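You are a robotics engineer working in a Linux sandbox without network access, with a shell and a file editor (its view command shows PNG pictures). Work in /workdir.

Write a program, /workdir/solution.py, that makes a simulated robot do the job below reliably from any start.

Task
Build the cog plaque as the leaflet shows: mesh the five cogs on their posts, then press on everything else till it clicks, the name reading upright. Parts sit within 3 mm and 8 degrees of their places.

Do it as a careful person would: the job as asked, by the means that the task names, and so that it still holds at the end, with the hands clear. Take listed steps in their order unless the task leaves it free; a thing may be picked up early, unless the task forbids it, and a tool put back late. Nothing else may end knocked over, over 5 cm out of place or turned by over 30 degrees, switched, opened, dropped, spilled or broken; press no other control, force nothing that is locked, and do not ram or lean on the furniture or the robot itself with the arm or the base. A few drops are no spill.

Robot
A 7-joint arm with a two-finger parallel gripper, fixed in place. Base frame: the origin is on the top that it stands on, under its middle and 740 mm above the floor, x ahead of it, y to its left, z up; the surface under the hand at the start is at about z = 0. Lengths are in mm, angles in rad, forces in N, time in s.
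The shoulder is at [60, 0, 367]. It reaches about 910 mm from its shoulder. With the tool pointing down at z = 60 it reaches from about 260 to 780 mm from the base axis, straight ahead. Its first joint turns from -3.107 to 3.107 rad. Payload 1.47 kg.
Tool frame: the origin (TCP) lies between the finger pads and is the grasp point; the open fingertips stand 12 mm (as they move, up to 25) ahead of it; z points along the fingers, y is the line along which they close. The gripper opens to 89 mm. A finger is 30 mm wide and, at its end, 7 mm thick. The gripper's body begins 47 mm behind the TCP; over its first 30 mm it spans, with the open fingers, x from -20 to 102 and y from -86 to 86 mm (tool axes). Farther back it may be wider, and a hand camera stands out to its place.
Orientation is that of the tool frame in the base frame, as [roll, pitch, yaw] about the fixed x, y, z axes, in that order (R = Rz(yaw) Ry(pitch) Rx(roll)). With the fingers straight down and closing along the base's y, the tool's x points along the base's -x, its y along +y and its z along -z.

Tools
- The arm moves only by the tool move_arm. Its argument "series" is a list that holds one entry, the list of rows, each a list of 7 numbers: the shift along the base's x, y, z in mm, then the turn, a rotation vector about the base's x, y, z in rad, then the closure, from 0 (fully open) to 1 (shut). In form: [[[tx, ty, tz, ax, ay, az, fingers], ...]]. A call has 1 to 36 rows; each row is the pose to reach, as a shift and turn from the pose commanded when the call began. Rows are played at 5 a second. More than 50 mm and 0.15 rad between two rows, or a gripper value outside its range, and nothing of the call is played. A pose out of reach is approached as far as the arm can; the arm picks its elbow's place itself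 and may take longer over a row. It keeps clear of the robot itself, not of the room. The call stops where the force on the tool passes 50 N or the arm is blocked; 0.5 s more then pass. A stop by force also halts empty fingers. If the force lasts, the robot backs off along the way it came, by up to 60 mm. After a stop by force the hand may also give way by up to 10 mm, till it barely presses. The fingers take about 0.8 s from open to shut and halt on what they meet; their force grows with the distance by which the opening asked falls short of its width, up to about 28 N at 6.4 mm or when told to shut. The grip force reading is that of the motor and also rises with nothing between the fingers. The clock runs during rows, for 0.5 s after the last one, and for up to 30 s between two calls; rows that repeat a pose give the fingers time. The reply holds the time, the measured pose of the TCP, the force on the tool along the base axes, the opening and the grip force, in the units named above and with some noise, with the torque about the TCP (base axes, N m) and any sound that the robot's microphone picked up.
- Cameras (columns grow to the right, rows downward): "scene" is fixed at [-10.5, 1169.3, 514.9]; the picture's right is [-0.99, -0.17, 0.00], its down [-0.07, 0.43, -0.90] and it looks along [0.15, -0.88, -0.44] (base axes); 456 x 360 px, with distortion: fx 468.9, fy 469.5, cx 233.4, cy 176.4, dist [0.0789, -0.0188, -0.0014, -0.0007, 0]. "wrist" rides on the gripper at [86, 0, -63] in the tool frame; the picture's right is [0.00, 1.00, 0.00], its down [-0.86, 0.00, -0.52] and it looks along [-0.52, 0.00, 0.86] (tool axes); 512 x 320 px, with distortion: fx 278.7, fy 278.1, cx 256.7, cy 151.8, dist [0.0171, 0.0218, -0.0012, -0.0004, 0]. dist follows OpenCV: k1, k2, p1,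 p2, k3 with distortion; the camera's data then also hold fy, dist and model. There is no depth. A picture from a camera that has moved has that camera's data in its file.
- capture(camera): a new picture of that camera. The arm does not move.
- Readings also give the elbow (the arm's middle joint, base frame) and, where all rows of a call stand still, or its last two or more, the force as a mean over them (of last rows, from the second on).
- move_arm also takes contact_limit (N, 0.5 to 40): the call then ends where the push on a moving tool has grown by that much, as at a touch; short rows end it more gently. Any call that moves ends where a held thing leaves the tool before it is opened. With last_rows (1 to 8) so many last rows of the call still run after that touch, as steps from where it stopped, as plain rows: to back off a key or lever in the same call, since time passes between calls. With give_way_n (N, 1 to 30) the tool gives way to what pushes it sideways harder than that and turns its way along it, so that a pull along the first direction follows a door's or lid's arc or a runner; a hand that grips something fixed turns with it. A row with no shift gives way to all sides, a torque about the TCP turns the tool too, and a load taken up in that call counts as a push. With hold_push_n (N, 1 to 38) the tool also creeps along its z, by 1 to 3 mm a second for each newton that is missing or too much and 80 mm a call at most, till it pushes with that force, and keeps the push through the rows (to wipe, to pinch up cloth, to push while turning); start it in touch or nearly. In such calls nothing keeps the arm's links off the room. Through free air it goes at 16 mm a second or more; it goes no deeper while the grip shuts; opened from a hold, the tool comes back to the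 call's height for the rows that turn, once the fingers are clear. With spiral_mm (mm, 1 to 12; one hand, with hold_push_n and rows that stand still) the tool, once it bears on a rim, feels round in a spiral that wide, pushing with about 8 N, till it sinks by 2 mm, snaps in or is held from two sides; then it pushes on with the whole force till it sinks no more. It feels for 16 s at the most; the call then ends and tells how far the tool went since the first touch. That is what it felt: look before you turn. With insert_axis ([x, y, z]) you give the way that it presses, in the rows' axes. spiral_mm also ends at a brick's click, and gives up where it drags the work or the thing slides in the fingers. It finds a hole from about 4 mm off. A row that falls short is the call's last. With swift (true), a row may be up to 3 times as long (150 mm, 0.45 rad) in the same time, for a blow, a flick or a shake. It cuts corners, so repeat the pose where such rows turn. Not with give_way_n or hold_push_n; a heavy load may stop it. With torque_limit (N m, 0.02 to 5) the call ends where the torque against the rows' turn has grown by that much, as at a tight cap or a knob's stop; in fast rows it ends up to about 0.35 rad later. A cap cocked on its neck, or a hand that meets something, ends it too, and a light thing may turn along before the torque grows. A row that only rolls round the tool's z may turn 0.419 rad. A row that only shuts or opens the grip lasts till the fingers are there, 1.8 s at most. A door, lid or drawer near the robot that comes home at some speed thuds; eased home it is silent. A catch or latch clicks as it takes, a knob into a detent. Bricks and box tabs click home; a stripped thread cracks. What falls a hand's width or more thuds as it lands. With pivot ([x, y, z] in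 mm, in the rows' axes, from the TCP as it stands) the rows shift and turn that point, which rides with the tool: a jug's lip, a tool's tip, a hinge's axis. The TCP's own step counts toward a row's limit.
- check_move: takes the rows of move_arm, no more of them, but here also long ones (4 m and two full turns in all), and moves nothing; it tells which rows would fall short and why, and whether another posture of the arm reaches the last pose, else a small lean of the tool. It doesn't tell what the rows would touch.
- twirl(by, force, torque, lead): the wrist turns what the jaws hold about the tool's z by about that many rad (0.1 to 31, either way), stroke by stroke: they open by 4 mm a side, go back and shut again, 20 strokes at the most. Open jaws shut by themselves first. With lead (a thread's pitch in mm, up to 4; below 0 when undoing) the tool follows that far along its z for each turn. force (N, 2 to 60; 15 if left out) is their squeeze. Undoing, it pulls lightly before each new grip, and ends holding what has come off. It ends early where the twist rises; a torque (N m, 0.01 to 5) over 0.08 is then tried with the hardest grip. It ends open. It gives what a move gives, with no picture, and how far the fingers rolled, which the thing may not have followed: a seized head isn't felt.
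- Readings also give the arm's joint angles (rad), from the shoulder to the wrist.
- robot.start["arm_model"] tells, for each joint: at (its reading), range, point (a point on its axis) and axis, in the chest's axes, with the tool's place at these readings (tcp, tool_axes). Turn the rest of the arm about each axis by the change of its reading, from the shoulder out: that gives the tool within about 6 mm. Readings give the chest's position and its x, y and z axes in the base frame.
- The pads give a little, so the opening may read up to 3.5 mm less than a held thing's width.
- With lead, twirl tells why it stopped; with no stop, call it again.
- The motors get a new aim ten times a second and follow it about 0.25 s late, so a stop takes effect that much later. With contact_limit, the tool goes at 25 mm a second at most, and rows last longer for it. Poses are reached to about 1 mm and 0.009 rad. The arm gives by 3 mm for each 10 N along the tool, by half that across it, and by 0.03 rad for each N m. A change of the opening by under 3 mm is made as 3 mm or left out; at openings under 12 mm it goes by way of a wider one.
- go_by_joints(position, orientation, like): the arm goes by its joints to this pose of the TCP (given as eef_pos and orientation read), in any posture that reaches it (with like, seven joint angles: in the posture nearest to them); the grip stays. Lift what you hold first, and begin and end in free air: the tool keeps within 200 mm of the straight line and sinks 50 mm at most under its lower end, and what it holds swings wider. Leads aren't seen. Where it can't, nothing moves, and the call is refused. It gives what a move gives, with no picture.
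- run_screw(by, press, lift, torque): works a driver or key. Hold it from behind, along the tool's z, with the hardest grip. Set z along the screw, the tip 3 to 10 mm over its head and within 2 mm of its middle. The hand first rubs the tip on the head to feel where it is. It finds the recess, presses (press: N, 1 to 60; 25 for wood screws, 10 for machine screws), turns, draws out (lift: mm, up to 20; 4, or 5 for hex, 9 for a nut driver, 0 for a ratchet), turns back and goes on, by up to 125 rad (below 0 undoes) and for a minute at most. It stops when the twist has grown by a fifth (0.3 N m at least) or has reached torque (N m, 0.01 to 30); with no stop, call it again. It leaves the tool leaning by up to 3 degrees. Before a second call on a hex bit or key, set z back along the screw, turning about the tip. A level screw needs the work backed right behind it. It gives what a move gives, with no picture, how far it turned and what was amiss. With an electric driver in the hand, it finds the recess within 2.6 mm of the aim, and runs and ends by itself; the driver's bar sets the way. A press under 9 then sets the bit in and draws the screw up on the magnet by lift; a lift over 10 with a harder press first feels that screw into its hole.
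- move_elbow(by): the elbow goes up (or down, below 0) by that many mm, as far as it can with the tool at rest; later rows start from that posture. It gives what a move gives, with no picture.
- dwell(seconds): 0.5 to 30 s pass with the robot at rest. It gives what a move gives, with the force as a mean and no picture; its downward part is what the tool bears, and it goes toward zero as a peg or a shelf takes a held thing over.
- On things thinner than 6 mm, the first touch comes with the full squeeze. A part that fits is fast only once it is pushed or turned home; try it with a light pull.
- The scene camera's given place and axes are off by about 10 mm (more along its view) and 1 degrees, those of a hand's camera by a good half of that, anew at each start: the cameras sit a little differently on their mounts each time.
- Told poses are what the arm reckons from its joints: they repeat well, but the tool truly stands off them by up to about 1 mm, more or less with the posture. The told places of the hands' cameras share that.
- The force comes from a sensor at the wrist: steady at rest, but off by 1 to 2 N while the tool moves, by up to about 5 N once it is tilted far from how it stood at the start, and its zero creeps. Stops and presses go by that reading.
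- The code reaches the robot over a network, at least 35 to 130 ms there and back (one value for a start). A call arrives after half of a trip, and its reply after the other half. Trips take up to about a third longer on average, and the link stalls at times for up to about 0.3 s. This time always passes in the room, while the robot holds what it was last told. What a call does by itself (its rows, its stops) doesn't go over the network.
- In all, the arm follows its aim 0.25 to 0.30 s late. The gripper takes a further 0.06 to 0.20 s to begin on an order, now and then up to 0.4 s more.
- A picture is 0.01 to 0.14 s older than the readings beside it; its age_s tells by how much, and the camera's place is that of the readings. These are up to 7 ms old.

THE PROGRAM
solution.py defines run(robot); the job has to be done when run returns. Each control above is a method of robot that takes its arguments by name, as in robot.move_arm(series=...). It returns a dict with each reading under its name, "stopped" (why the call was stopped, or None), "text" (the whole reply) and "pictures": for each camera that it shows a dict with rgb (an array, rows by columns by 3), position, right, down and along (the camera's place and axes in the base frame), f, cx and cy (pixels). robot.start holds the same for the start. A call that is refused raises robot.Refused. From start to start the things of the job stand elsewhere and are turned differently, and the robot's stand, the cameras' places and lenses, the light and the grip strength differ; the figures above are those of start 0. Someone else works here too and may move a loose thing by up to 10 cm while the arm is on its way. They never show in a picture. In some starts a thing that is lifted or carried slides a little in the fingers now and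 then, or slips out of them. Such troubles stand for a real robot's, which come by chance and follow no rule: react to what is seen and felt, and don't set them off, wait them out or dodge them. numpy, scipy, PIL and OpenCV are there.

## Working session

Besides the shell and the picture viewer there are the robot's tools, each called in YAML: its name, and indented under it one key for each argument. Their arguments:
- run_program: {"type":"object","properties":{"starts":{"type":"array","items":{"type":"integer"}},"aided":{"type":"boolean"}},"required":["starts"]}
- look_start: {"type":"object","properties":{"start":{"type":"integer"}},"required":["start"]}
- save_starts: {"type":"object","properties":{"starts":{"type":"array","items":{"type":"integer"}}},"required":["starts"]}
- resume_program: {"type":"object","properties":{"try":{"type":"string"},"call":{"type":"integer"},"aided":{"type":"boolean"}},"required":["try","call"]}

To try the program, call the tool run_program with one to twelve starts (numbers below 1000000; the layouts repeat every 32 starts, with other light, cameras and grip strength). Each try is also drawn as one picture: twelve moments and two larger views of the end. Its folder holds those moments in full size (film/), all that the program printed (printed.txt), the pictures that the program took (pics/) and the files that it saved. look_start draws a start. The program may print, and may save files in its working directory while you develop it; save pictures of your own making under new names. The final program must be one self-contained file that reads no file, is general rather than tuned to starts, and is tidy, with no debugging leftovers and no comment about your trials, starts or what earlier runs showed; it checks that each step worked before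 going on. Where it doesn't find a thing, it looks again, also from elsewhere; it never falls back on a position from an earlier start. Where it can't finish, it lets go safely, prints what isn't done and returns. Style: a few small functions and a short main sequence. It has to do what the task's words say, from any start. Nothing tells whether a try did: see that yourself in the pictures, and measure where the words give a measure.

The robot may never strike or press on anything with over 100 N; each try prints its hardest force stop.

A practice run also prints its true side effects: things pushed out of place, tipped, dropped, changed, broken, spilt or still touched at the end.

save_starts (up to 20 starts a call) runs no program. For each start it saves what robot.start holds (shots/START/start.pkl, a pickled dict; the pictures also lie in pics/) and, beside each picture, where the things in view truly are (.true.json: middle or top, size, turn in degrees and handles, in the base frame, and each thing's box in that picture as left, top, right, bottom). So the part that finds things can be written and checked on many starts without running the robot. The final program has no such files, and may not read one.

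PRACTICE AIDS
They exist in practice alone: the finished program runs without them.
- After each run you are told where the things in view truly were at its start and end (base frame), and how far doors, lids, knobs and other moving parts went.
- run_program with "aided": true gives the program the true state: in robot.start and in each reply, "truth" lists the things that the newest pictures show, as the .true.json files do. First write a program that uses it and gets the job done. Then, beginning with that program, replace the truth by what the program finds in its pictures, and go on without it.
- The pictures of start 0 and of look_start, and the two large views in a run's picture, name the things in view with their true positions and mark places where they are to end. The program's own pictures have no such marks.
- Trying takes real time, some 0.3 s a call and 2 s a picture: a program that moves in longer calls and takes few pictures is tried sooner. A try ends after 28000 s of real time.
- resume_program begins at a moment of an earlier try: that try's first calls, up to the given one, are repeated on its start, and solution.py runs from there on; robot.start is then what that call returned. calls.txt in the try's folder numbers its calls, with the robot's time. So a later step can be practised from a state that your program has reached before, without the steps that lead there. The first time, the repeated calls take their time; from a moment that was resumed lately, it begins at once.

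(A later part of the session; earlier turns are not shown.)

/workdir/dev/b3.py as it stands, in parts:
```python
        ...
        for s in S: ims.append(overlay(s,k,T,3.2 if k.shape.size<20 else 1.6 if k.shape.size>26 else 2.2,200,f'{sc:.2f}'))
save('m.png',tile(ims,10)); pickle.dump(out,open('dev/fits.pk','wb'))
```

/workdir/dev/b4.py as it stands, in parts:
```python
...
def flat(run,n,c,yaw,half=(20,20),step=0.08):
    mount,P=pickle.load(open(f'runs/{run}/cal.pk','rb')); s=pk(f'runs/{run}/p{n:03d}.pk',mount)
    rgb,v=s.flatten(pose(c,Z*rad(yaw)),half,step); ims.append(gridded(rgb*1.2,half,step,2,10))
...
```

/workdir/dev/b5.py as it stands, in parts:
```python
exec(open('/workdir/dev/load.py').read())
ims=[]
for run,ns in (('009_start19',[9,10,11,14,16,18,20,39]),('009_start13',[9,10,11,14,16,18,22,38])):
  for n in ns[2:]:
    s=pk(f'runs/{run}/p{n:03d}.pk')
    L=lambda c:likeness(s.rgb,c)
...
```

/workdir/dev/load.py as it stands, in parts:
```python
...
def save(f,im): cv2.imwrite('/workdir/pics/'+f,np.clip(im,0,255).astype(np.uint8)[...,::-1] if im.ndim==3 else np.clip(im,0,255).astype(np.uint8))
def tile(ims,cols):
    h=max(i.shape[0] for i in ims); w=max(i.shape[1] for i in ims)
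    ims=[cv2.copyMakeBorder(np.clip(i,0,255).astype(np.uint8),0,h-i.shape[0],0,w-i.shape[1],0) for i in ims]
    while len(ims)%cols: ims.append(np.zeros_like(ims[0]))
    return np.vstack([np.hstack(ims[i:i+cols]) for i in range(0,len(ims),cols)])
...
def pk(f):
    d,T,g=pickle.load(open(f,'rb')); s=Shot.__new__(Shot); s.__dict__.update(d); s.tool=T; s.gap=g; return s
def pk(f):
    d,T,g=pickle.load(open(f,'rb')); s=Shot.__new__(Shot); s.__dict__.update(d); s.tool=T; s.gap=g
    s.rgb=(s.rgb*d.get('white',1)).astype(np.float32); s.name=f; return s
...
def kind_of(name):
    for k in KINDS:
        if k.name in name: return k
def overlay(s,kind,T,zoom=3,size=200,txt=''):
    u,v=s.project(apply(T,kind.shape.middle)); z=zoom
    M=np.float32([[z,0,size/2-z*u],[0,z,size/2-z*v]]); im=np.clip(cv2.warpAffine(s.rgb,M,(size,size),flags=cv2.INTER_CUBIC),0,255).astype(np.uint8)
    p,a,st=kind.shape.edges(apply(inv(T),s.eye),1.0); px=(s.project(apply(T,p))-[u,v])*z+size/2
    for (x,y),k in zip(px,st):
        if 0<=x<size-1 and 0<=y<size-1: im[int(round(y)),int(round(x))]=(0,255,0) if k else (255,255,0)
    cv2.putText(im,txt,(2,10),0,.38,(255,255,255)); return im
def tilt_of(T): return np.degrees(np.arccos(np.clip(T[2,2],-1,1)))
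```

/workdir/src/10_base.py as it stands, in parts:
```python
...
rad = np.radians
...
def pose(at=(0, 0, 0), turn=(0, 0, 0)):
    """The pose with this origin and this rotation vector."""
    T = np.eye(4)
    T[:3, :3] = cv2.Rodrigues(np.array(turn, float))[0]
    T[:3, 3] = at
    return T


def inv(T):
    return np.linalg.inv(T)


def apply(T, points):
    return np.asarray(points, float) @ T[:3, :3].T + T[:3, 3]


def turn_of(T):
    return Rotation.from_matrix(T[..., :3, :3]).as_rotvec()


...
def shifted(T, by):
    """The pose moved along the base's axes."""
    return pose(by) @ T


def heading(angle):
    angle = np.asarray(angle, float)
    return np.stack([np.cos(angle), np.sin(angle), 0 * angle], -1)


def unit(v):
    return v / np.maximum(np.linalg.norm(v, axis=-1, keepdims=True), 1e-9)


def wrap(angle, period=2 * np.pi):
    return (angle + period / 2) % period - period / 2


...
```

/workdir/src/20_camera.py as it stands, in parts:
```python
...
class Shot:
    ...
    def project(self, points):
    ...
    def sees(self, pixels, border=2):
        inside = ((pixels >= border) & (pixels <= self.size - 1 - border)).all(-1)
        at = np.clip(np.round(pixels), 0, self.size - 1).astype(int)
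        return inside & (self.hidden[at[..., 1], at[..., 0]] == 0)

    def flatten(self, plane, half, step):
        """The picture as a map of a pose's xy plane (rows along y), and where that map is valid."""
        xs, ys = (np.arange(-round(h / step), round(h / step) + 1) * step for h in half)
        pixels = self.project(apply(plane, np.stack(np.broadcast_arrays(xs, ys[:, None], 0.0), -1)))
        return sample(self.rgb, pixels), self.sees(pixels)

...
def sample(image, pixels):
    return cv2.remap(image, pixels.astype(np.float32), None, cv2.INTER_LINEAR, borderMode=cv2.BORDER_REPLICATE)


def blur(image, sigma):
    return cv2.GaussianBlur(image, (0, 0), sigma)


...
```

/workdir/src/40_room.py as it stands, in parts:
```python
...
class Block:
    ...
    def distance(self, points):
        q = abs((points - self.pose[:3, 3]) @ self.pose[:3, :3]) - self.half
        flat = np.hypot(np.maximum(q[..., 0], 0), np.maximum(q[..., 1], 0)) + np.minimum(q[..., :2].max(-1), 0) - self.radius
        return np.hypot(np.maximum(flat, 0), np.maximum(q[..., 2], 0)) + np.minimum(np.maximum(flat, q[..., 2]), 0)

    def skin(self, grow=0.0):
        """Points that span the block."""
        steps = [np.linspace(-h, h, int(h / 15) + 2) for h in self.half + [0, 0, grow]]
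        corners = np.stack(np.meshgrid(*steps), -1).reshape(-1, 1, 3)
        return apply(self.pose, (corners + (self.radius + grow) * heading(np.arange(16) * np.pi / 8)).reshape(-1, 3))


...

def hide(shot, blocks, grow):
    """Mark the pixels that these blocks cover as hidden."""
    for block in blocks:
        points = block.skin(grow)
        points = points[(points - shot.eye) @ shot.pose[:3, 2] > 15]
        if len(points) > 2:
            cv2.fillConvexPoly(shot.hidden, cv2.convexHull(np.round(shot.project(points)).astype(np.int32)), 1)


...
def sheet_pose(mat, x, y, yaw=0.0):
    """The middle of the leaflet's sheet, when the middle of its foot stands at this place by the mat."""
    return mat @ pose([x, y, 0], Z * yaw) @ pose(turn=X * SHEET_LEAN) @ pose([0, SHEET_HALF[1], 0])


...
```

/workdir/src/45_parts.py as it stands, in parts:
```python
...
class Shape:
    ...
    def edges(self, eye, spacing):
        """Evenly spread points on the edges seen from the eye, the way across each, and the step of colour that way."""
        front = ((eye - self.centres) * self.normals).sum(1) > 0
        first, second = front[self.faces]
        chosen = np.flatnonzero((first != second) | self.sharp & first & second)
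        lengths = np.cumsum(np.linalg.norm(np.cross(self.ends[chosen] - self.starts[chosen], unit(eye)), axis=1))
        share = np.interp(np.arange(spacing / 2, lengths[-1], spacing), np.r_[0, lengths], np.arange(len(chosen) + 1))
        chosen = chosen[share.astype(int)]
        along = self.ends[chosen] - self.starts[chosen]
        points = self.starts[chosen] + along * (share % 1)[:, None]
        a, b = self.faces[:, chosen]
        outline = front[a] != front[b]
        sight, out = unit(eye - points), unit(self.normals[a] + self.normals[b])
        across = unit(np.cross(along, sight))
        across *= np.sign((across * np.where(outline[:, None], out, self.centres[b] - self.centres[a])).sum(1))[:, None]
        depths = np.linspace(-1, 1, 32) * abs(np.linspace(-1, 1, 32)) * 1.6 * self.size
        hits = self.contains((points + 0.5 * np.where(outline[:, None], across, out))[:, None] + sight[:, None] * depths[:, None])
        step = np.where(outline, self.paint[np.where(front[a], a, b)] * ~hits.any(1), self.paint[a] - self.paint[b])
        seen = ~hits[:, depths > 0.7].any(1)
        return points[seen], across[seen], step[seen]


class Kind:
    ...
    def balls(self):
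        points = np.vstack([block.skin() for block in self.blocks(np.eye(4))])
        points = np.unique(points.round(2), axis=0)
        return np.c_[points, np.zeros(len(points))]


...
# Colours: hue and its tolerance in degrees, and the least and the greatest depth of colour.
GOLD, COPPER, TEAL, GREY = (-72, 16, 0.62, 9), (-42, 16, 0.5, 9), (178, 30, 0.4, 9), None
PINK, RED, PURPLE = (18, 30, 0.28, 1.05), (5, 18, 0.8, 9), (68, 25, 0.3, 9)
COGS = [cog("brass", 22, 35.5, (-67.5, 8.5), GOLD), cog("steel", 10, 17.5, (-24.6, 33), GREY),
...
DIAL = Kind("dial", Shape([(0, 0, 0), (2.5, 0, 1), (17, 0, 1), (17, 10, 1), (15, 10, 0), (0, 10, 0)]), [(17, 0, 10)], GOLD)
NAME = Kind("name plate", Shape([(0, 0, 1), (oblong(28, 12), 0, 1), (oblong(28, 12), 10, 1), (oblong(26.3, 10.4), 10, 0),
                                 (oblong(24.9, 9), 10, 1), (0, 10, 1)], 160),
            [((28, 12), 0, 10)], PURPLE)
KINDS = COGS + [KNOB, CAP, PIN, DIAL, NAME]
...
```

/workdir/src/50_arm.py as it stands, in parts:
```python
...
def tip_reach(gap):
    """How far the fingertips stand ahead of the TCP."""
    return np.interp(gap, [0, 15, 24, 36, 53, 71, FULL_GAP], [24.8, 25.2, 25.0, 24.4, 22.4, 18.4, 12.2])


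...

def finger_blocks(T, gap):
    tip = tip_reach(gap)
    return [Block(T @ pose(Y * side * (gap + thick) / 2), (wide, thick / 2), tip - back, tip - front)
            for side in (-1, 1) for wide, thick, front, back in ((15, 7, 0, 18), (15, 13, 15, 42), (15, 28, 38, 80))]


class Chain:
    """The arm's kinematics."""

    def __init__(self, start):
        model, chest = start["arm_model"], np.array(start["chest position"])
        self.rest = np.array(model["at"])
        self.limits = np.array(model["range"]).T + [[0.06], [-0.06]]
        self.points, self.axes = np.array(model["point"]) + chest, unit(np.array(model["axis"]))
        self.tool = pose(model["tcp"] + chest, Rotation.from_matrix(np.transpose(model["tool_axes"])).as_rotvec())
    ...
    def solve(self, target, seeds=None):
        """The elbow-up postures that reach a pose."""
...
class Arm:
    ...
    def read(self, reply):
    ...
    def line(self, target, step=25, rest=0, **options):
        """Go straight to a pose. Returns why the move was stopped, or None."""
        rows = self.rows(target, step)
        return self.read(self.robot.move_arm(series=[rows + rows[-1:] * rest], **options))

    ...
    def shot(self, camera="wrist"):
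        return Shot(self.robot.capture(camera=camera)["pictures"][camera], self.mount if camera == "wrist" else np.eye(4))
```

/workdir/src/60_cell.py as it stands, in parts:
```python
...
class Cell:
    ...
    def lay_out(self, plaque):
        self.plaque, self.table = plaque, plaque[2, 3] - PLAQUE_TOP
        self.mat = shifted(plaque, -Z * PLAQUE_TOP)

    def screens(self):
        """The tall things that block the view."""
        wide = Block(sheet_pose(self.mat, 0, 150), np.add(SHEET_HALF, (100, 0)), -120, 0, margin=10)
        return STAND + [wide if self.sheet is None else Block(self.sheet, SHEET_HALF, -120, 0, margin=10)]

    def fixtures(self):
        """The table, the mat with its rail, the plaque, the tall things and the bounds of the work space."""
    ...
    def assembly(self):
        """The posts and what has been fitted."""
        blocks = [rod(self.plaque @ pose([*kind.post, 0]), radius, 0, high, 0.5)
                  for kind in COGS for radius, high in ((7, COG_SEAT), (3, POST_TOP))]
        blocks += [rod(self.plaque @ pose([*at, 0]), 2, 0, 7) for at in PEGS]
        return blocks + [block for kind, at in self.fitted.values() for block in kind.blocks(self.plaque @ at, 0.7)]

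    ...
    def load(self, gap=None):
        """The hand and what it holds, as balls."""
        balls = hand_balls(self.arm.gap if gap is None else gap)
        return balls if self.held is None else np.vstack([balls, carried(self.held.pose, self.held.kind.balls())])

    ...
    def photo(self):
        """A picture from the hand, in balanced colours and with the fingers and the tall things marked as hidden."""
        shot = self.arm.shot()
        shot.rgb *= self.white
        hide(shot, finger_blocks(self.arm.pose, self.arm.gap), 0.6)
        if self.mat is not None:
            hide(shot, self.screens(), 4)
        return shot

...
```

View /workdir/pics/m.png

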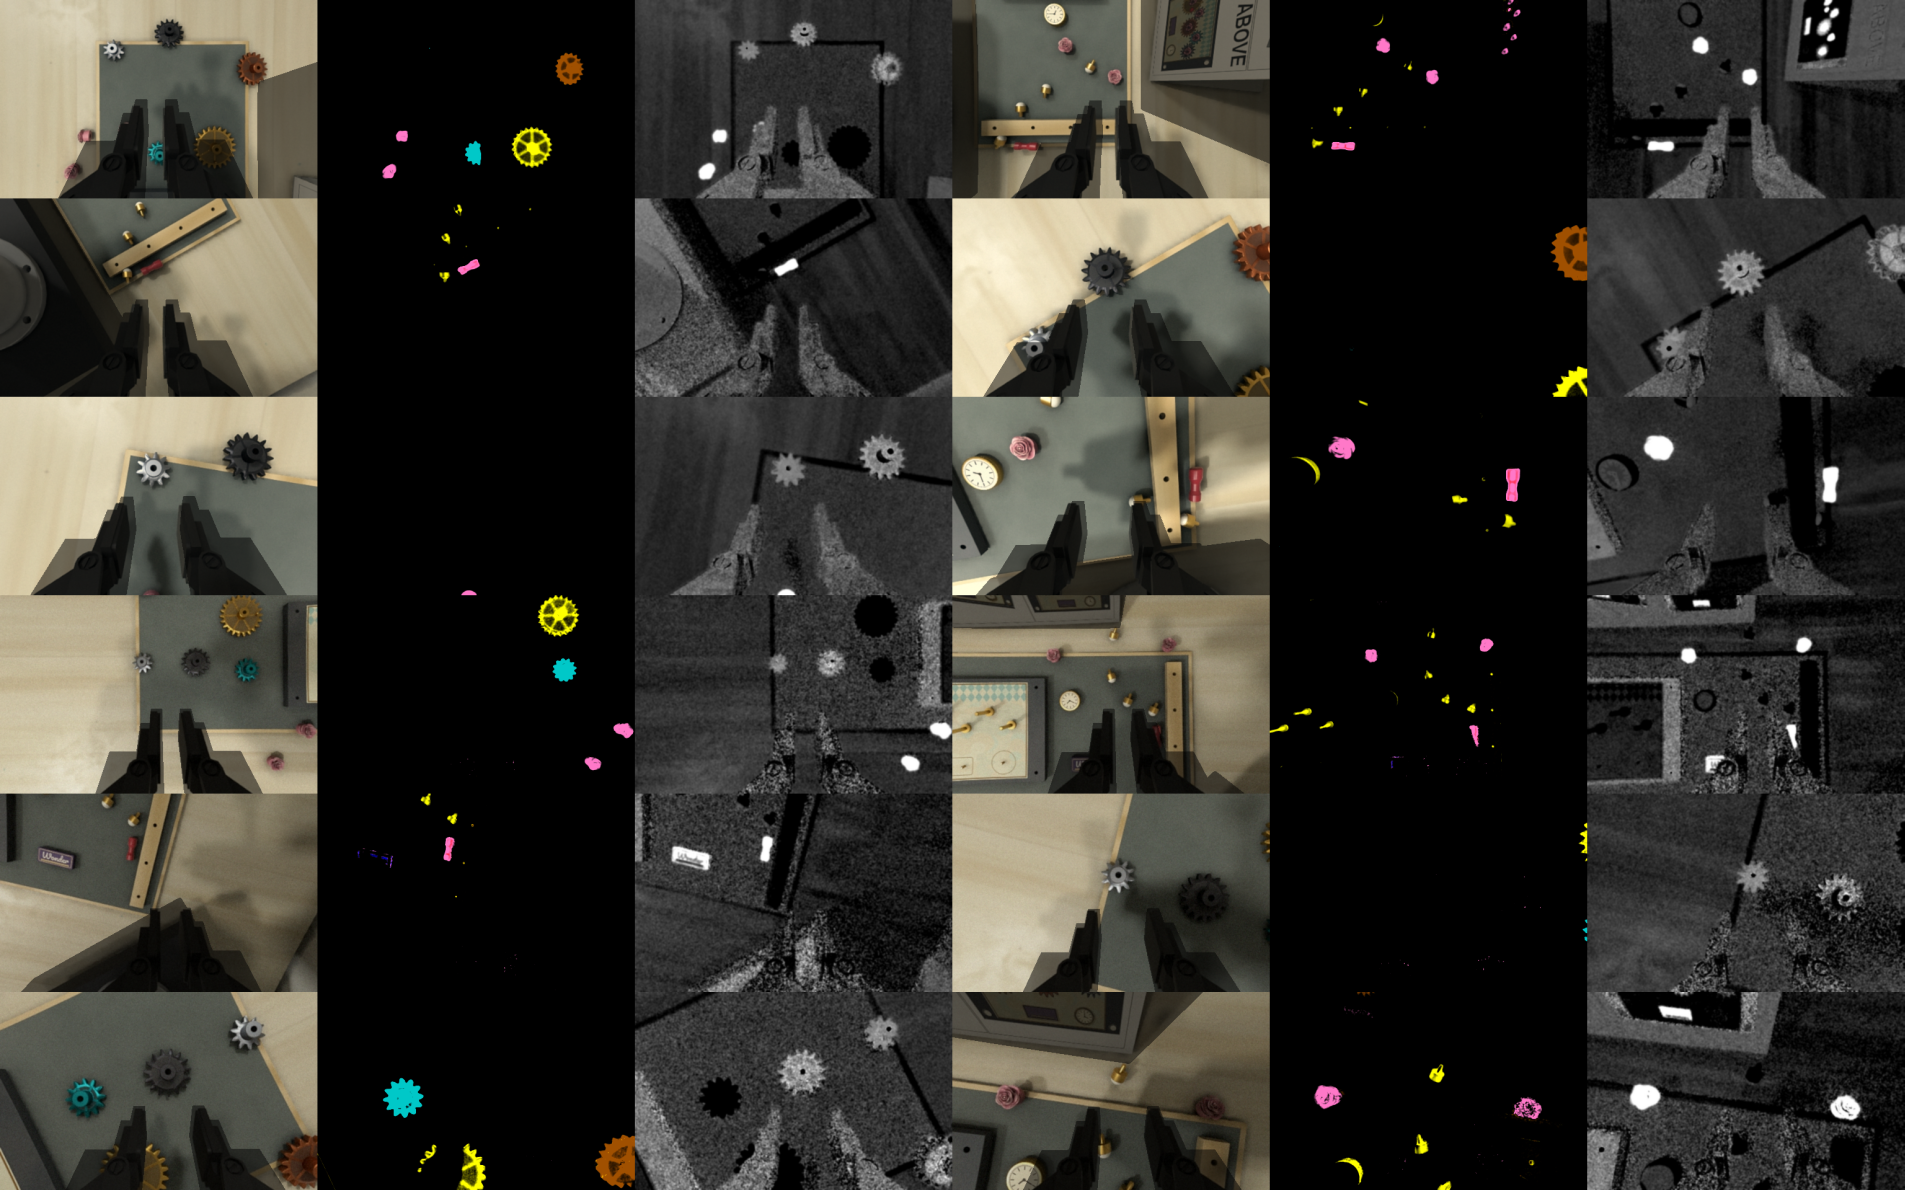

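```bash
cd /workdir; cat > dev/b6.py <<'E'
exec(open('/workdir/dev/load.py').read())
F=pickle.load(open('dev/fits.pk','rb'))
ims=[]
for run in ('009_start19','009_start13'):
    mount,P=pickle.load(open(f'runs/{run}/cal.pk','rb'))
    im=np.zeros((800,900,3),np.uint8); 
    def put(s,mask,n=1500):
        c=blur(s.rgb,.7); lv=np.log(c+8); r=(lv[...,0]-lv[...,1])[mask]; b=(lv[...,2]-lv[...,1])[mask]; cc=c[mask]
        i=np.random.permutation(len(r))[:n]
        u=np.clip((450+r[i]*300).astype(int),0,899); v=np.clip((300-b[i]*300).astype(int),0,799); im[v,u]=cc[i]/cc[i].max(1,keepdims=True)*255
        return np.percentile(np.degrees(np.arctan2(b,r)),[10,50,90]),np.percentile(np.hypot(r,b),[10,50,90])
    for r,ns,name,T in F:
        if r!=run: continue
        k=kind_of(name)
        for n in ns:
            s=pk(f'runs/{run}/p{n:03d}.pk',mount); m=np.zeros(s.hidden.shape,np.uint8)
            cv2.fillConvexPoly(m,cv2.convexHull(np.round(s.project(apply(T,k.shape.middle+(k.shape.points-k.shape.middle)*.7))).astype(np.int32)),1)
            print(name,*put(s,m>0,600))
    for g in np.arange(-1.5,1.6,.5):
        cv2.line(im,(int(450+g*300),0),(int(450+g*300),799),(60,60,60)); cv2.line(im,(0,int(300+g*300)),(899,int(300+g*300)),(60,60,60))
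    ims.append(im)
save('m.png',tile(ims,2))
E
python dev/b6.py
```

```text
iron cog [-124.76  -65.92  127.95] [0.01 0.02 0.04]
iron cog [-148.93  -75.71  146.13] [0.01 0.02 0.04]
steel cog [-153.9   -95.96  -57.25] [0.01 0.02 0.05]
steel cog [-143.62  -87.89  154.18] [0.02 0.03 0.05]
copper cog [-42.61 -36.61 -33.12] [0.41 0.53 0.77]
copper cog [-43.4  -37.23 -33.4 ] [0.4  0.53 0.77]
rose cap [-5.4   1.73  5.47] [0.31 0.4  0.46]
rose cap [-1.33  4.93  8.62] [0.33 0.42 0.49]
rose cap [-22.73   2.14   7.27] [0.27 0.44 0.51]
rose cap [-0.96  5.56  7.66] [0.4  0.44 0.53]
brass cog [-73.87 -65.29 -62.68] [0.38 0.44 0.76]
brass cog [-74.11 -68.22 -63.3 ] [0.39 0.49 0.78]
teal cog [-179.6  -179.03 -155.22] [0.46 1.24 1.6 ]
teal cog [-179.76 -178.72  179.69] [0.75 1.35 1.69]
name plate [-60.86   8.59  63.03] [0.07 0.19 0.35]
name plate [-58.6   28.05  66.62] [0.09 0.23 0.38]
dial [-75.88 -73.35 -71.36] [0.16 0.17 0.18]
dial [-77.34 -74.34 -71.36] [0.17 0.17 0.18]
pearl pin [-77.5  -71.2  -65.25] [0.16 0.5  0.78]
pearl pin [-73.23 -70.46 -67.93] [0.35 0.72 0.79]
pearl pin [-72.63 -70.84 -69.56] [0.23 0.74 0.8 ]
pearl pin [-127.02 -123.3  -120.24] [0.1  0.1  0.11]
crank knob [-7.69 -0.25  1.42] [0.59 0.87 0.95]
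crank knob [-7.76 -0.    3.19] [0.48 0.82 0.98]
steel cog [-99.79 -64.27 -16.81] [0.01 0.03 0.07]
steel cog [-95.32 -66.29 -11.87] [0.01 0.04 0.09]
copper cog [-44.67 -39.   -33.  ] [0.45 0.58 0.82]
copper cog [-44.95 -40.15 -35.  ] [0.46 0.64 0.99]
iron cog [-78.09 -35.54   9.64] [0.03 0.06 0.09]
iron cog [-82.46 -43.84   2.46] [0.05 0.08 0.13]
brass cog [-72.22 -65.42 -61.46] [0.41 0.48 0.79]
brass cog [-71.21 -67.85 -64.25] [0.49 0.57 0.89]
teal cog [-179.83 -178.41  179.74] [0.45 1.18 1.52]
teal cog [-179.59 -177.59  179.5 ] [0.72 1.3  1.65]
rose cap [-3.74  0.65  3.77] [0.31 0.39 0.47]
rose cap [-2.93  2.79  6.78] [0.32 0.44 0.54]
rose cap [-5.02  1.74  4.99] [0.32 0.41 0.49]
rose cap [-4.61  0.9   4.48] [0.33 0.41 0.49]
dial [-73.17 -70.08 -66.52] [0.16 0.17 0.19]
dial [-73.46 -70.46 -66.69] [0.16 0.17 0.21]
name plate [-62.29 -14.72  57.71] [0.09 0.21 0.41]
name plate [-52.13  18.03  56.56] [0.09 0.19 0.45]
pearl pin [-76.7  -70.68 -66.32] [0.17 0.65 0.83]
pearl pin [-74.76 -71.8  -69.99] [0.58 0.76 1.03]
pearl pin [-72.99 -71.11 -68.73] [0.64 0.8  0.92]
pearl pin [-72.23 -70.22 -67.2 ] [0.6  0.79 0.99]
crank knob [-5.81  1.24  3.52] [0.74 0.96 1.08]
crank knob [-1.68  1.8   4.16] [0.7  0.96 1.07]
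rose cap [-7.17  0.78  5.16] [0.36 0.46 0.56]
rose cap [-9.16 -1.72  3.03] [0.34 0.42 0.5 ]
```

View /workdir/pics/m.png

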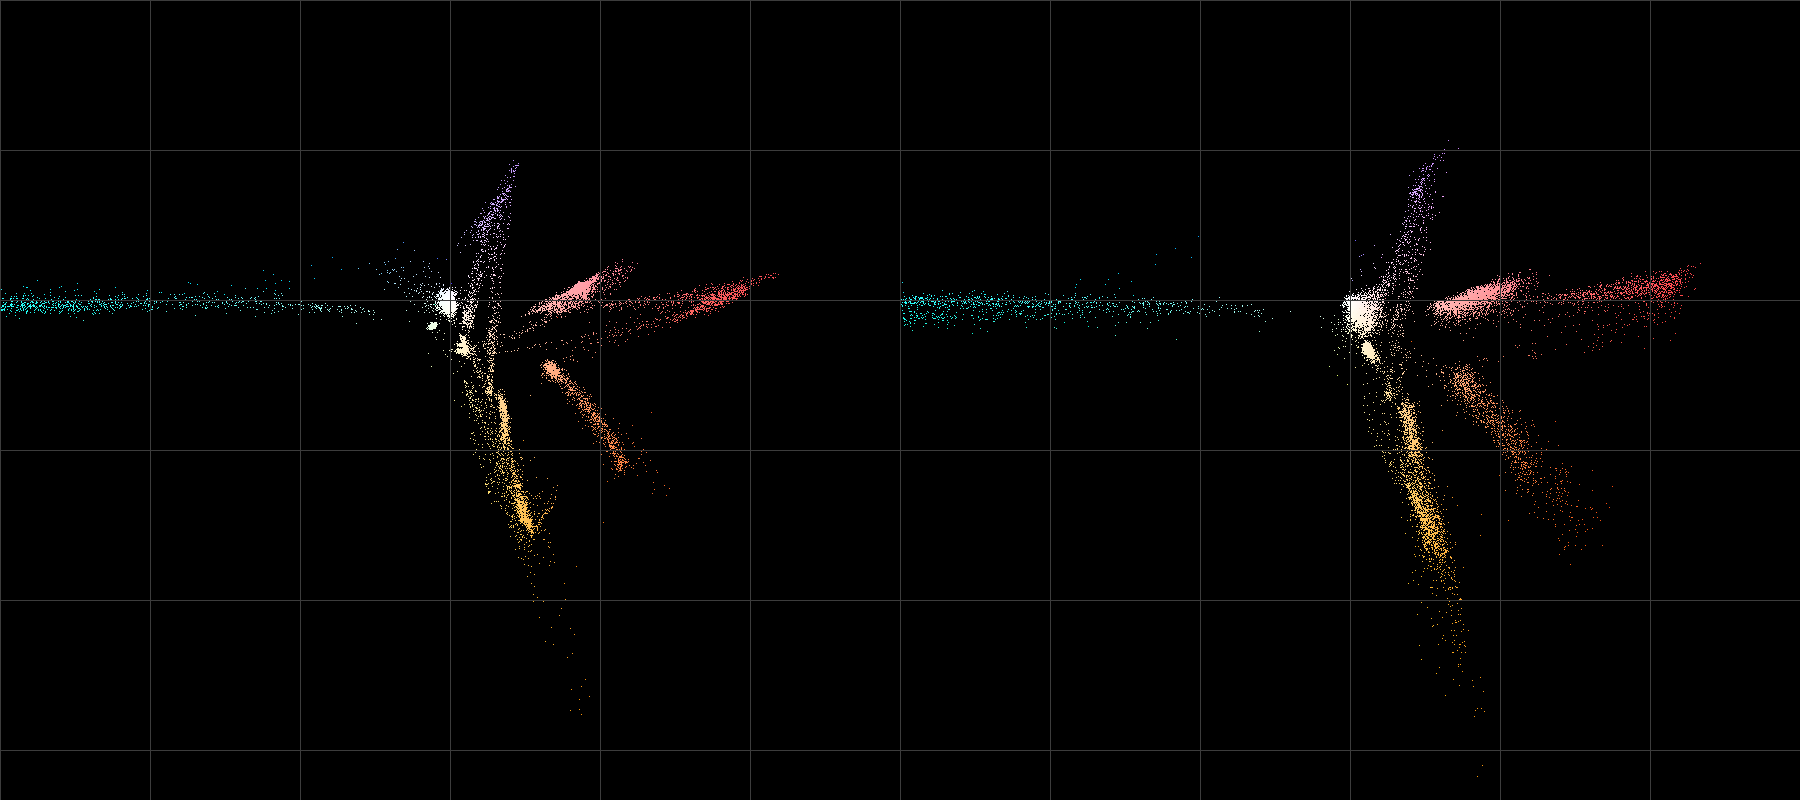

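```bash
cd /workdir; python - <<'E'
s=open('src/45_parts.py').read()
s=s.replace("(-72, 16, 0.62, 9), (-42, 16, 0.5, 9), (178, 30, 0.4, 9), None","(-71, 16, 0.55, 9), (-39, 15, 0.33, 9), (181, 30, 0.35, 9), None")
s=s.replace("(18, 30, 0.28, 1.05), (5, 18, 0.8, 9), (68, 25, 0.3, 9)","(3, 22, 0.24, 0.75), (1, 16, 0.6, 9), (55, 30, 0.16, 9)")
open('src/45_parts.py','w').write(s)
s=open('src/50_arm.py').read()
i=s.index('def finger_blocks('); j=s.index('class Chain')
s=s[:i]+'''def finger_hulls(T, gap):
    """The fingers as sets of corner points, each the hull of some cross-sections (width, from y, to y, z)."""
    tip, inner = tip_reach(gap), gap / 2
    pieces = [[(14, inner, inner + 7, tip + 0.3), (15.5, inner, inner + 7.5, tip - 4), (15.5, inner, inner + 7.5, tip - 38)],
              [(14, inner + 4, inner + 10, tip - 16), (14, inner + 4, inner + 15, tip - 40), (14, inner + 2, inner + 15, tip - 50)],
              [(16, inner + 4, inner + 16, tip - 36), (18, 6, 45 + inner / 3, -62)]]
    return [apply(T, [[x, side * y, z] for wide, *ys, z in piece for x in (-wide, wide) for y in ys])
            for side in (-1, 1) for piece in pieces]


'''+s[j:]
open('src/50_arm.py','w').write(s)
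s=open('src/40_room.py').read()
i=s.index('def hide('); j=s.index('STAND = ')
s=s[:i]+'''def hide(shot, hulls, grow=1):
    """Mark as hidden the pixels that some sets of points span, and so many pixels around them."""
    for points in hulls:
        points = points[(points - shot.eye) @ shot.pose[:3, 2] > 15]
        if len(points) > 2:
            outline = cv2.convexHull(np.round(shot.project(points)).astype(np.int32))
            cv2.fillConvexPoly(shot.hidden, outline, 1)
            cv2.polylines(shot.hidden, [outline], True, 1, 2 * grow + 1)


'''+s[j:]
s=s.replace('''    def skin(self, grow=0.0):
        """Points that span the block."""
        steps = [np.linspace(-h, h, int(h / 15) + 2) for h in self.half + [0, 0, grow]]
        corners = np.stack(np.meshgrid(*steps), -1).reshape(-1, 1, 3)
        return apply(self.pose, (corners + (self.radius + grow) * heading(np.arange(16) * np.pi / 8)).reshape(-1, 3))
''','''    def skin(self):
        """Points that span the block."""
        steps = [np.linspace(-h, h, int(h / 15) + 2) for h in self.half]
        corners = np.stack(np.meshgrid(*steps), -1).reshape(-1, 1, 3)
        points = (corners + self.radius * heading(np.arange(16) * np.pi / 8)).reshape(-1, 3)
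        return apply(self.pose, np.unique(points.round(3), axis=0))
''')
open('src/40_room.py','w').write(s)
s=open('src/45_parts.py').read()
s=s.replace("        points = np.unique(points.round(2), axis=0)\n","")
open('src/45_parts.py','w').write(s)
s=open('src/60_cell.py').read()
s=s.replace("hide(shot, finger_blocks(self.arm.pose, self.arm.gap), 0.6)","hide(shot, finger_hulls(self.arm.pose, self.arm.gap))").replace("hide(shot, self.screens(), 4)","hide(shot, [block.skin() for block in self.screens()], 3)")
open('src/60_cell.py','w').write(s)
E
ls runs/008_start0/*.pk | head -20; cat > dev/b5.py <<'E'
exec(open('/workdir/dev/load.py').read())
ims=[]
for run,ns in (('009_start19',[2,11,20]),('009_start13',[3,11,28])):
  mount,P=pickle.load(open(f'runs/{run}/cal.pk','rb'))
  for n in ns:
    s=pk(f'runs/{run}/p{n:03d}.pk',mount); s.hidden[:]=0; hide(s,finger_hulls(s.tool,s.gap))
    im=np.clip(np.sqrt(s.rgb/255)*255,0,255).astype(np.uint8)[150:].copy(); im=cv2.resize(im,None,fx=1.8,fy=1.8,interpolation=cv2.INTER_CUBIC)
    h=cv2.resize(s.hidden[150:],None,fx=1.8,fy=1.8); cv2.drawContours(im,cv2.findContours(h,cv2.RETR_LIST,cv2.CHAIN_APPROX_NONE)[0],-1,(0,255,0)); ims.append(im)
save('m.png',tile(ims,2))
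E
python dev/b5.py
```

```text
runs/008_start0/after.pk
runs/008_start0/capafter.pk
runs/008_start0/capheld0.pk
runs/008_start0/capheld1.pk
runs/008_start0/cappre.pk
runs/008_start0/held0.pk
runs/008_start0/held1.pk
runs/008_start0/on.pk
runs/008_start0/over.pk
runs/008_start0/pre.pk
runs/008_start0/stand0.pk
runs/008_start0/stand1.pk
runs/008_start0/stand2.pk
```

View /workdir/pics/m.png

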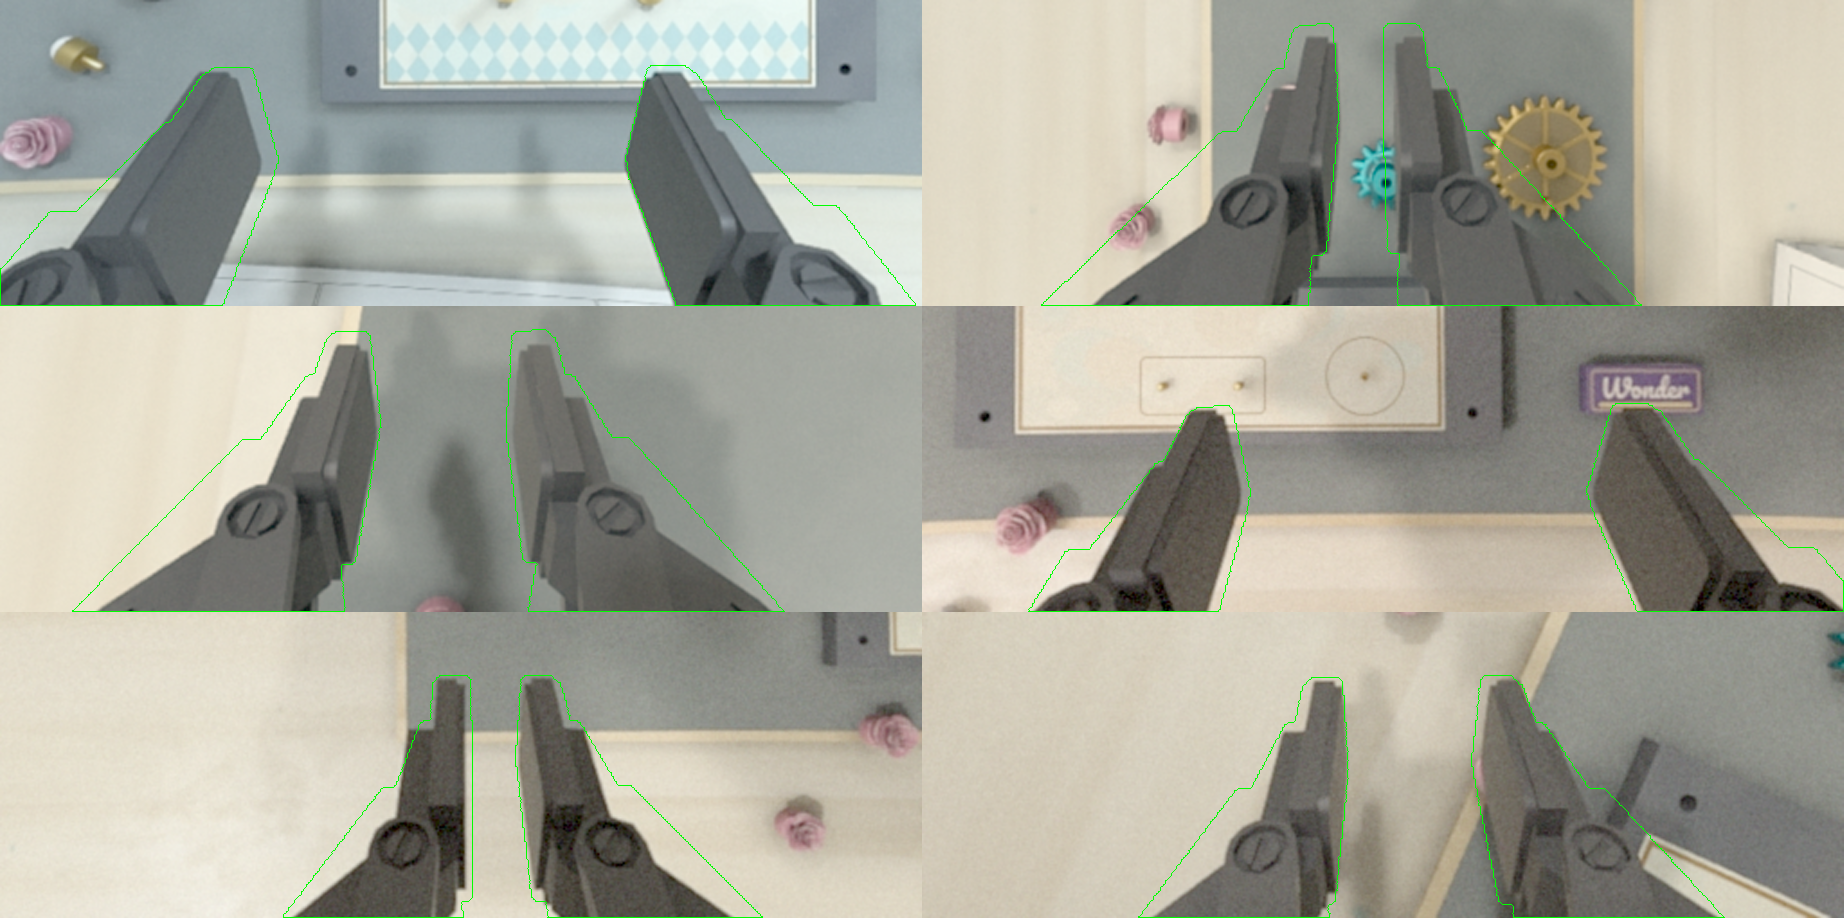

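```bash
cd /workdir; python - <<'E'
s=open('src/50_arm.py').read()
s=s.replace("[(16, inner + 4, inner + 16, tip - 36), (18, 6, 45 + inner / 3, -62)]","[(14, inner + 4, inner + 15, tip - 40), (18, 6, 40 + inner / 3, -62)]")
open('src/50_arm.py','w').write(s)
s=open('src/45_parts.py').read()
s=s.replace('''        """Evenly spread points on the edges seen from the eye, the way across each, and the step of colour that way."""
''','''        """Evenly spread points on the edges seen from the eye; the way across each; the drop of colour that way;
        and whether the background lies there."""
''').replace('''        step = np.where(outline, self.paint[np.where(front[a], a, b)] * ~hits.any(1), self.paint[a] - self.paint[b])
        seen = ~hits[:, depths > 0.7].any(1)
        return points[seen], across[seen], step[seen]
''','''        free = outline & ~hits.any(1)
        step = np.where(outline, self.paint[np.where(front[a], a, b)] * free, self.paint[a] - self.paint[b])
        seen = ~hits[:, depths > 0.7].any(1)
        return points[seen], across[seen], step[seen], free[seen]
''')
open('src/45_parts.py','w').write(s)
E
sed -i 's/p,a,st=kind.shape.edges/p,a,st,_=kind.shape.edges/' dev/load.py
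cat > src/47_fit.py <<'E'

# ---------------------------------------------------------------- seeing parts

def ramp(value, width):
    return np.clip(0.5 + value / width, 0, 1)


def likeness(rgb, colour):
    """How much each pixel has a colour, from 0 to 1."""
    level = np.log(blur(rgb, 0.7) + 8)
    red, blue = level[..., 0] - level[..., 1], level[..., 2] - level[..., 1]
    depth = np.hypot(red, blue)
    if colour is GREY:
        return blur(ramp(red + 1.3 * blue + 0.08, 0.36) * ramp(0.27 - depth, 0.1) * ramp(rgb.mean(2) - 15, 16), 0.8)
    hue, tolerance, least, most = colour
    off = np.degrees(abs(wrap(np.arctan2(blue, red) - rad(hue))))
    return ramp(tolerance - off, 12) * ramp(depth - least, 0.5 * least) * ramp(most - depth, 0.3)


def layers(shot, kind):
    """A picture's brightness in three colours, and its likeness to a kind's colour."""
    if kind.colour not in shot.layers:
        both = np.dstack([np.sqrt(blur(shot.rgb, 0.7) + 6), likeness(shot.rgb, kind.colour)])
        shot.layers[kind.colour] = both.astype(np.float32)
    return shot.layers[kind.colour]


class Outline:
    """The edges that a part at a pose has in a picture."""

    def __init__(self, kind, shot, T):
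        points, across, step, free = kind.shape.edges(apply(inv(T), shot.eye), kind.shape.size / 18)
        points, across = apply(T, points), across @ T[:3, :3].T
        pixels = shot.project(points)
        shift = shot.project(points + across) - pixels
        seen = shot.sees(pixels)
        self.share, self.image = seen.mean(), layers(shot, kind)
        self.points, self.pixels, self.step, self.free = points[seen], pixels[seen], step[seen, None], free[seen]
        self.ways, self.across = unit(shift[seen]), across[seen] * np.linalg.norm(shift[seen], axis=1)[:, None]

    def beside(self, offsets):
        return sample(self.image, self.pixels[:, None] + self.ways[:, None] * offsets[:, None])

    def evidence(self, offsets):
        """How like each edge the picture is, so many pixels across it."""
        drop = self.beside(offsets - 0.9) - self.beside(offsets + 0.9)
        strength = np.linalg.norm(drop[..., :3], axis=2)
        return strength / (strength + 1.5) + 0.8 * self.step * drop[..., 3]


def agreement(kind, shots, T):
    """How well some pictures show a part at a pose: edges in their places and not beside them, its colour not around it."""
    scores = np.zeros(len(shots))
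    for k, shot in enumerate(shots):
        edges = Outline(kind, shot, T)
        if edges.share > 0.1:
            like = edges.evidence(np.array([0, -3.0, 3.0]))
            spill = edges.beside(np.array([2.0, 3.5]) / shot.grain(T[:3, 3]))[..., 3].mean(1) * edges.free * (kind.colour is not GREY)
            scores[k] = (like[:, 0] - 0.5 * like[:, 1:].mean(1) - 0.6 * spill).mean() * min(1, edges.share / 0.6)
    return scores.mean()


def refine(kind, shots, guess, spread, reach=4.0, axes=np.eye(3), start=None):
    """The pose near a guess at which a part's edges meet those in some pictures.

    spread tells how far off the guess may be, along and about the given axes; reach how far to look for edges.
    """
    centre = pose(kind.shape.middle)
    frame = np.kron(np.eye(2), axes)
    prior = frame @ np.diag(1 / np.square(spread)) @ frame.T
    home, T = guess @ centre, (guess if start is None else start) @ centre
    for width in np.r_[np.geomspace(reach, 0.7, 7), 0.5, 0.5]:
        normal, pull = prior.copy(), prior @ np.r_[home[:3, 3] - T[:3, 3], turn_of(home @ inv(T))]
        for shot in shots:
            edges = Outline(kind, shot, T @ inv(centre))
            if edges.share > 0.1:
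                window = max(width / shot.grain(T[:3, 3]), 1.0)
                offsets = np.linspace(-2.2, 2.2, 2 * int(3 * window) + 5) * window
                belief = np.exp(7 * edges.evidence(offsets) - 0.5 * (offsets / window) ** 2)
                belief /= belief.sum(1, keepdims=True)
                mean = belief @ offsets
                weight = 0.15 / (belief @ offsets ** 2 - 0.75 * mean ** 2 + 0.2)
                J = np.c_[edges.across, np.cross(edges.points - T[:3, 3], edges.across)]
                normal += J.T @ (J * weight[:, None])
                pull += J.T @ (weight * mean * 1.3)
        move = np.linalg.solve(normal, pull)
        T = pose(T[:3, 3] + move[:3], move[3:]) @ pose(-T[:3, 3]) @ T
    return T @ inv(centre)


def ground(points, blocks):
    """The height of what lies under some points."""
    heights = np.full(len(points), -100.0)
    for block in blocks:
        level = np.c_[points[:, :2], np.full(len(points), block.pose[2, 3])]
        heights = np.maximum(heights, np.where(block.distance(level) < 0, block.pose[2, 3] + block.half[2], -100))
    return heights


def resting(kind, at, yaw, tilt, floor):
    """A part's pose when it lies this way on the floor, with its middle over a place."""
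    T = pose([at[0], at[1], 0], Z * yaw) @ pose(turn=Y * tilt) @ pose(-kind.shape.middle)
    return shifted(T, Z * (ground(np.array([at]), floor)[0] - apply(T, kind.shape.points)[:, 2].min()))


def slid(T, kind, shot, spot):
    """A part's pose, moved sideways onto the line from the camera to a spot."""
    middle, ray = apply(T, kind.shape.middle), spot - shot.eye
    return shifted(T, shot.eye + ray * (middle[2] - shot.eye[2]) / ray[2] - middle)


def recognise(kind, shots, spot, floor):
    """The best score and pose for a part that the first of some pictures shows at a spot."""
    found = []
    for tilt in kind.rests:
        turns = 4 if kind.teeth else 12 if kind is NAME or 0.1 < tilt < 3 else 1
        for yaw in np.arange(turns) * 2 * np.pi / turns / max(kind.teeth, 1):
            guess = slid(resting(kind, spot, yaw, tilt, floor), kind, shots[0], spot)
            T = refine(kind, shots, guess, [8, 8, 2.5, 0.12, 0.12, 0.4])
            found.append((agreement(kind, shots, T), T))
    return max(found, key=lambda both: both[0])


def sightings(shot, plane, half, kinds, step=1.5):
    """Spots on a plane at which a picture may show a part, as (kind, spot)."""
    rgb, valid = shot.flatten(plane, half, step)
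    grey = np.sqrt(blur(rgb.mean(2), 0.6) + 6)
    slope = cv2.Sobel(grey, cv2.CV_32F, 1, 0) + 1j * cv2.Sobel(grey, cv2.CV_32F, 0, 1)
    grain = slope ** 2 / (abs(slope) ** 2 + 6) * valid
    cells = np.arange(-28, 29) * step
    around = cells + 1j * cells[:, None]
    found = []
    for kind in kinds:
        radius = kind.shape.radii.max()
        tint = (likeness(rgb, kind.colour) * valid).astype(np.float32)
        maps = [] if kind is DIAL else [(blur(tint, 0.5 * radius / step) - blur(tint, 1.5 * radius / step), 0.06 if kind.colour is GREY else 0.1)]
        if kind.teeth or kind is DIAL:
            ring = np.exp(-0.5 * ((abs(around) - radius + (3 if kind.teeth else 1)) / 1.8) ** 2)
            ring = ring / ring.sum() * np.exp(2j * np.angle(around)) * (-1 if kind.teeth else 1)
            maps.append((sum(cv2.filter2D(part(grain).astype(np.float32), -1, part(ring)) for part in (np.real, np.imag)), 0.13))
        for score, least in maps:
            rows, columns = np.nonzero((score == ndimage.maximum_filter(score, int(2 * radius / step))) & (score > least) & valid)
            for k in np.argsort(-score[rows, columns])[:kind.count + 3]:
                cell = np.array([columns[k], rows[k]]) - np.array(score.shape[::-1]) // 2
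                found.append((kind, apply(plane, [*(cell * step), 0])))
    return found
E
cat > dev/b7.py <<'E'
exec(open('/workdir/dev/load.py').read())
class C(Cell):
    def __init__(s,P): s.loose=[]; s.fitted={}; s.sheet=None; s.lay_out(P)
for run,sh in (('009_start19',(65,180,-4)),('009_start13',(43,177,2))):
    mount,P=pickle.load(open(f'runs/{run}/cal.pk','rb')); c=C(P); c.sheet=sheet_pose(c.mat,sh[0],sh[1],rad(sh[2]))
    floor=c.fixtures()[4:8]
    log=pickle.load(open(f'runs/{run}/log.pk','rb')); res={}; t0=time.time()
    for n in range(9,18):
        s=pk(f'runs/{run}/p{n:03d}.pk',mount); s.hidden[:]=0; hide(s,finger_hulls(s.tool,s.gap)); hide(s,[b.skin() for b in c.screens()+c.assembly()],3)
        ctr=s.eye+s.pose[:3,2]*(12-s.eye[2])/s.pose[2,2]
        for k,spot in sightings(s,pose(ctr),(330,330),KINDS):
            sc,T=recognise(k,[s],spot,floor); m=apply(T,k.shape.middle)
            near=[(np.linalg.norm(m[:2]-t['centre'][:2]),i,t) for i,(t,_) in enumerate(log)]; d,i,t=min(near,key=lambda x:x[0])
            ok=d<8 and k.name in t['name']
            res.setdefault((k.name,i if ok else -1),[]).append(f'{sc:.2f}'+(f'/{tilt_of(T):.0f}' if ok else '@'+t['name'][:6] if d<30 else ''))
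    print(run,time.time()-t0)
    for k in KINDS:
        for i,(t,_) in enumerate(log):
            if k.name in t['name']: print(' ',k.name,t['tilt'],*sorted(res.get((k.name,i),[]))[::-1])
        print('      false',*sorted(res.get((k.name,-1),[]))[::-1][:7],len(res.get((k.name,-1),[])))
E
python dev/b7.py
```

```text
009_start19 35.70414423942566
  brass cog 0 0.58/1 0.58/1 0.55/3 0.55/3 0.49/1 0.48/1
      false 0.14@crank  0.14 0.14 0.14 0.13@pearl  0.13 0.13 24
  steel cog 0 0.49/3
      false 0.32@brass  0.29@steel  0.28@iron c 0.25@copper 0.24@steel  0.24@name p 0.21@pearl  71
  copper cog 11 0.51/9 0.49/9
      false 0.29@brass  0.19 0.17@pearl  0.16 0.16 0.15@pearl  0.15 38
  teal cog 0 0.54/2 0.47/0 0.29/3
      false 0.31@brass  0.20 0.19@pearl  0.19@crank  0.19 0.19 0.19 36
  iron cog 10 0.43/8
      false 0.21@brass  0.20@steel  0.20@name p 0.19 0.17@clock  0.17@clock  0.17 71
  crank knob 89 0.90/79 0.89/78 0.75/95
      false 0.65@crank  0.51@crank  0.36@crank  3
  rose cap 0 0.88/5 0.78/10
  rose cap 84 0.86/6 0.63/82 0.56/159
  rose cap 0 0.89/1 0.62/7 0.62/4
  rose cap 0 0.94/8 0.89/5
  rose cap 0 0.91/7 0.70/7
      false 0.38@crank  0.37@crank  0.34@crank  0.31@crank  0.31@crank  0.30@crank  6
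  pearl pin 91 0.50/93 0.48/90 0.43/88
  pearl pin 91 0.54/91 0.50/94 0.43/91
  pearl pin 91 0.57/89 0.47/88 0.44/89
  pearl pin 91 0.64/86 0.61/86 0.54/15 0.40/86
      false 0.42@clock  0.40@clock  0.40@brass  0.38@clock  0.36@brass  0.35@brass  0.33@brass  23
  dial 0 0.59/15 0.58/16 0.49/1 0.42/8
      false 0.31@pink r 0.30@pearl  0.29@pink r 0.28@pink r 0.28@name p 0.28@name p 0.28@iron c 32
  name plate 21 0.53/17
      false 0.27@name p 0.18@name p -0.03 3
009_start13 36.87842321395874
  brass cog 0 0.46/2 0.46/2 0.44/2 0.44/2 0.44/1
      false 0.17 0.16@brass  0.14 0.14 0.13 0.13 0.12 22
  steel cog 0 0.45/4 0.42/4
      false 0.29@teal c 0.27@name p 0.26@name p 0.25@name p 0.24@name p 0.24@name p 0.23@name p 70
  copper cog 11 0.49/8
      false 0.19@brass  0.18 0.17@pearl  0.16 0.15 0.15 0.15 33
  teal cog 0 0.52/1 0.46/1 0.28/6
      false 0.19@pink r 0.18@pearl  0.17@pink r 0.17@pearl  0.17@crank  0.16@steel  0.16@crank  38
  iron cog 0 0.34/2
      false 0.20@name p 0.19 0.18@steel  0.18@pearl  0.18@name p 0.18@name p 0.17@pearl  71
  crank knob 89 0.75/88 0.41/92
      false 0.72@crank  0.71@crank  0.68@crank  0.64@crank  0.60@crank  5
  rose cap 0 0.74/10 0.65/7 0.56/2
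  rose cap 0 0.85/10 0.66/7 0.58/5 0.44/22 0.22/83
  rose cap 0 0.91/4 0.59/8 0.54/51
  rose cap 0 0.77/10 0.68/6 0.65/57
  rose cap 21 0.68/10 0.63/11
      false 0.44@crank  0.40@crank  0.37@crank  0.36@crank  0.33@crank  0.32@crank  6
  pearl pin 91 0.59/82 0.55/89 0.53/90
  pearl pin 121 0.45/103 0.44/98 0.42/69
  pearl pin 91 0.63/81 0.61/86 0.54/89 0.52/91 0.46/19
  pearl pin 91 0.64/82 0.54/91 0.53/93 0.48/88
      false 0.44@clock  0.37@clock  0.27 0.26 0.26 0.25 0.23@brass  23
  dial 0 0.60/7 0.60/13 0.58/13 0.55/7
      false 0.27@steel  0.25@teal c 0.25@pink r 0.25@pink r 0.25@pearl  0.24@pearl  0.24 32
  name plate 0 0.43/10
      false 0.26@name p 0.24@name p 0.23@name p 3
```

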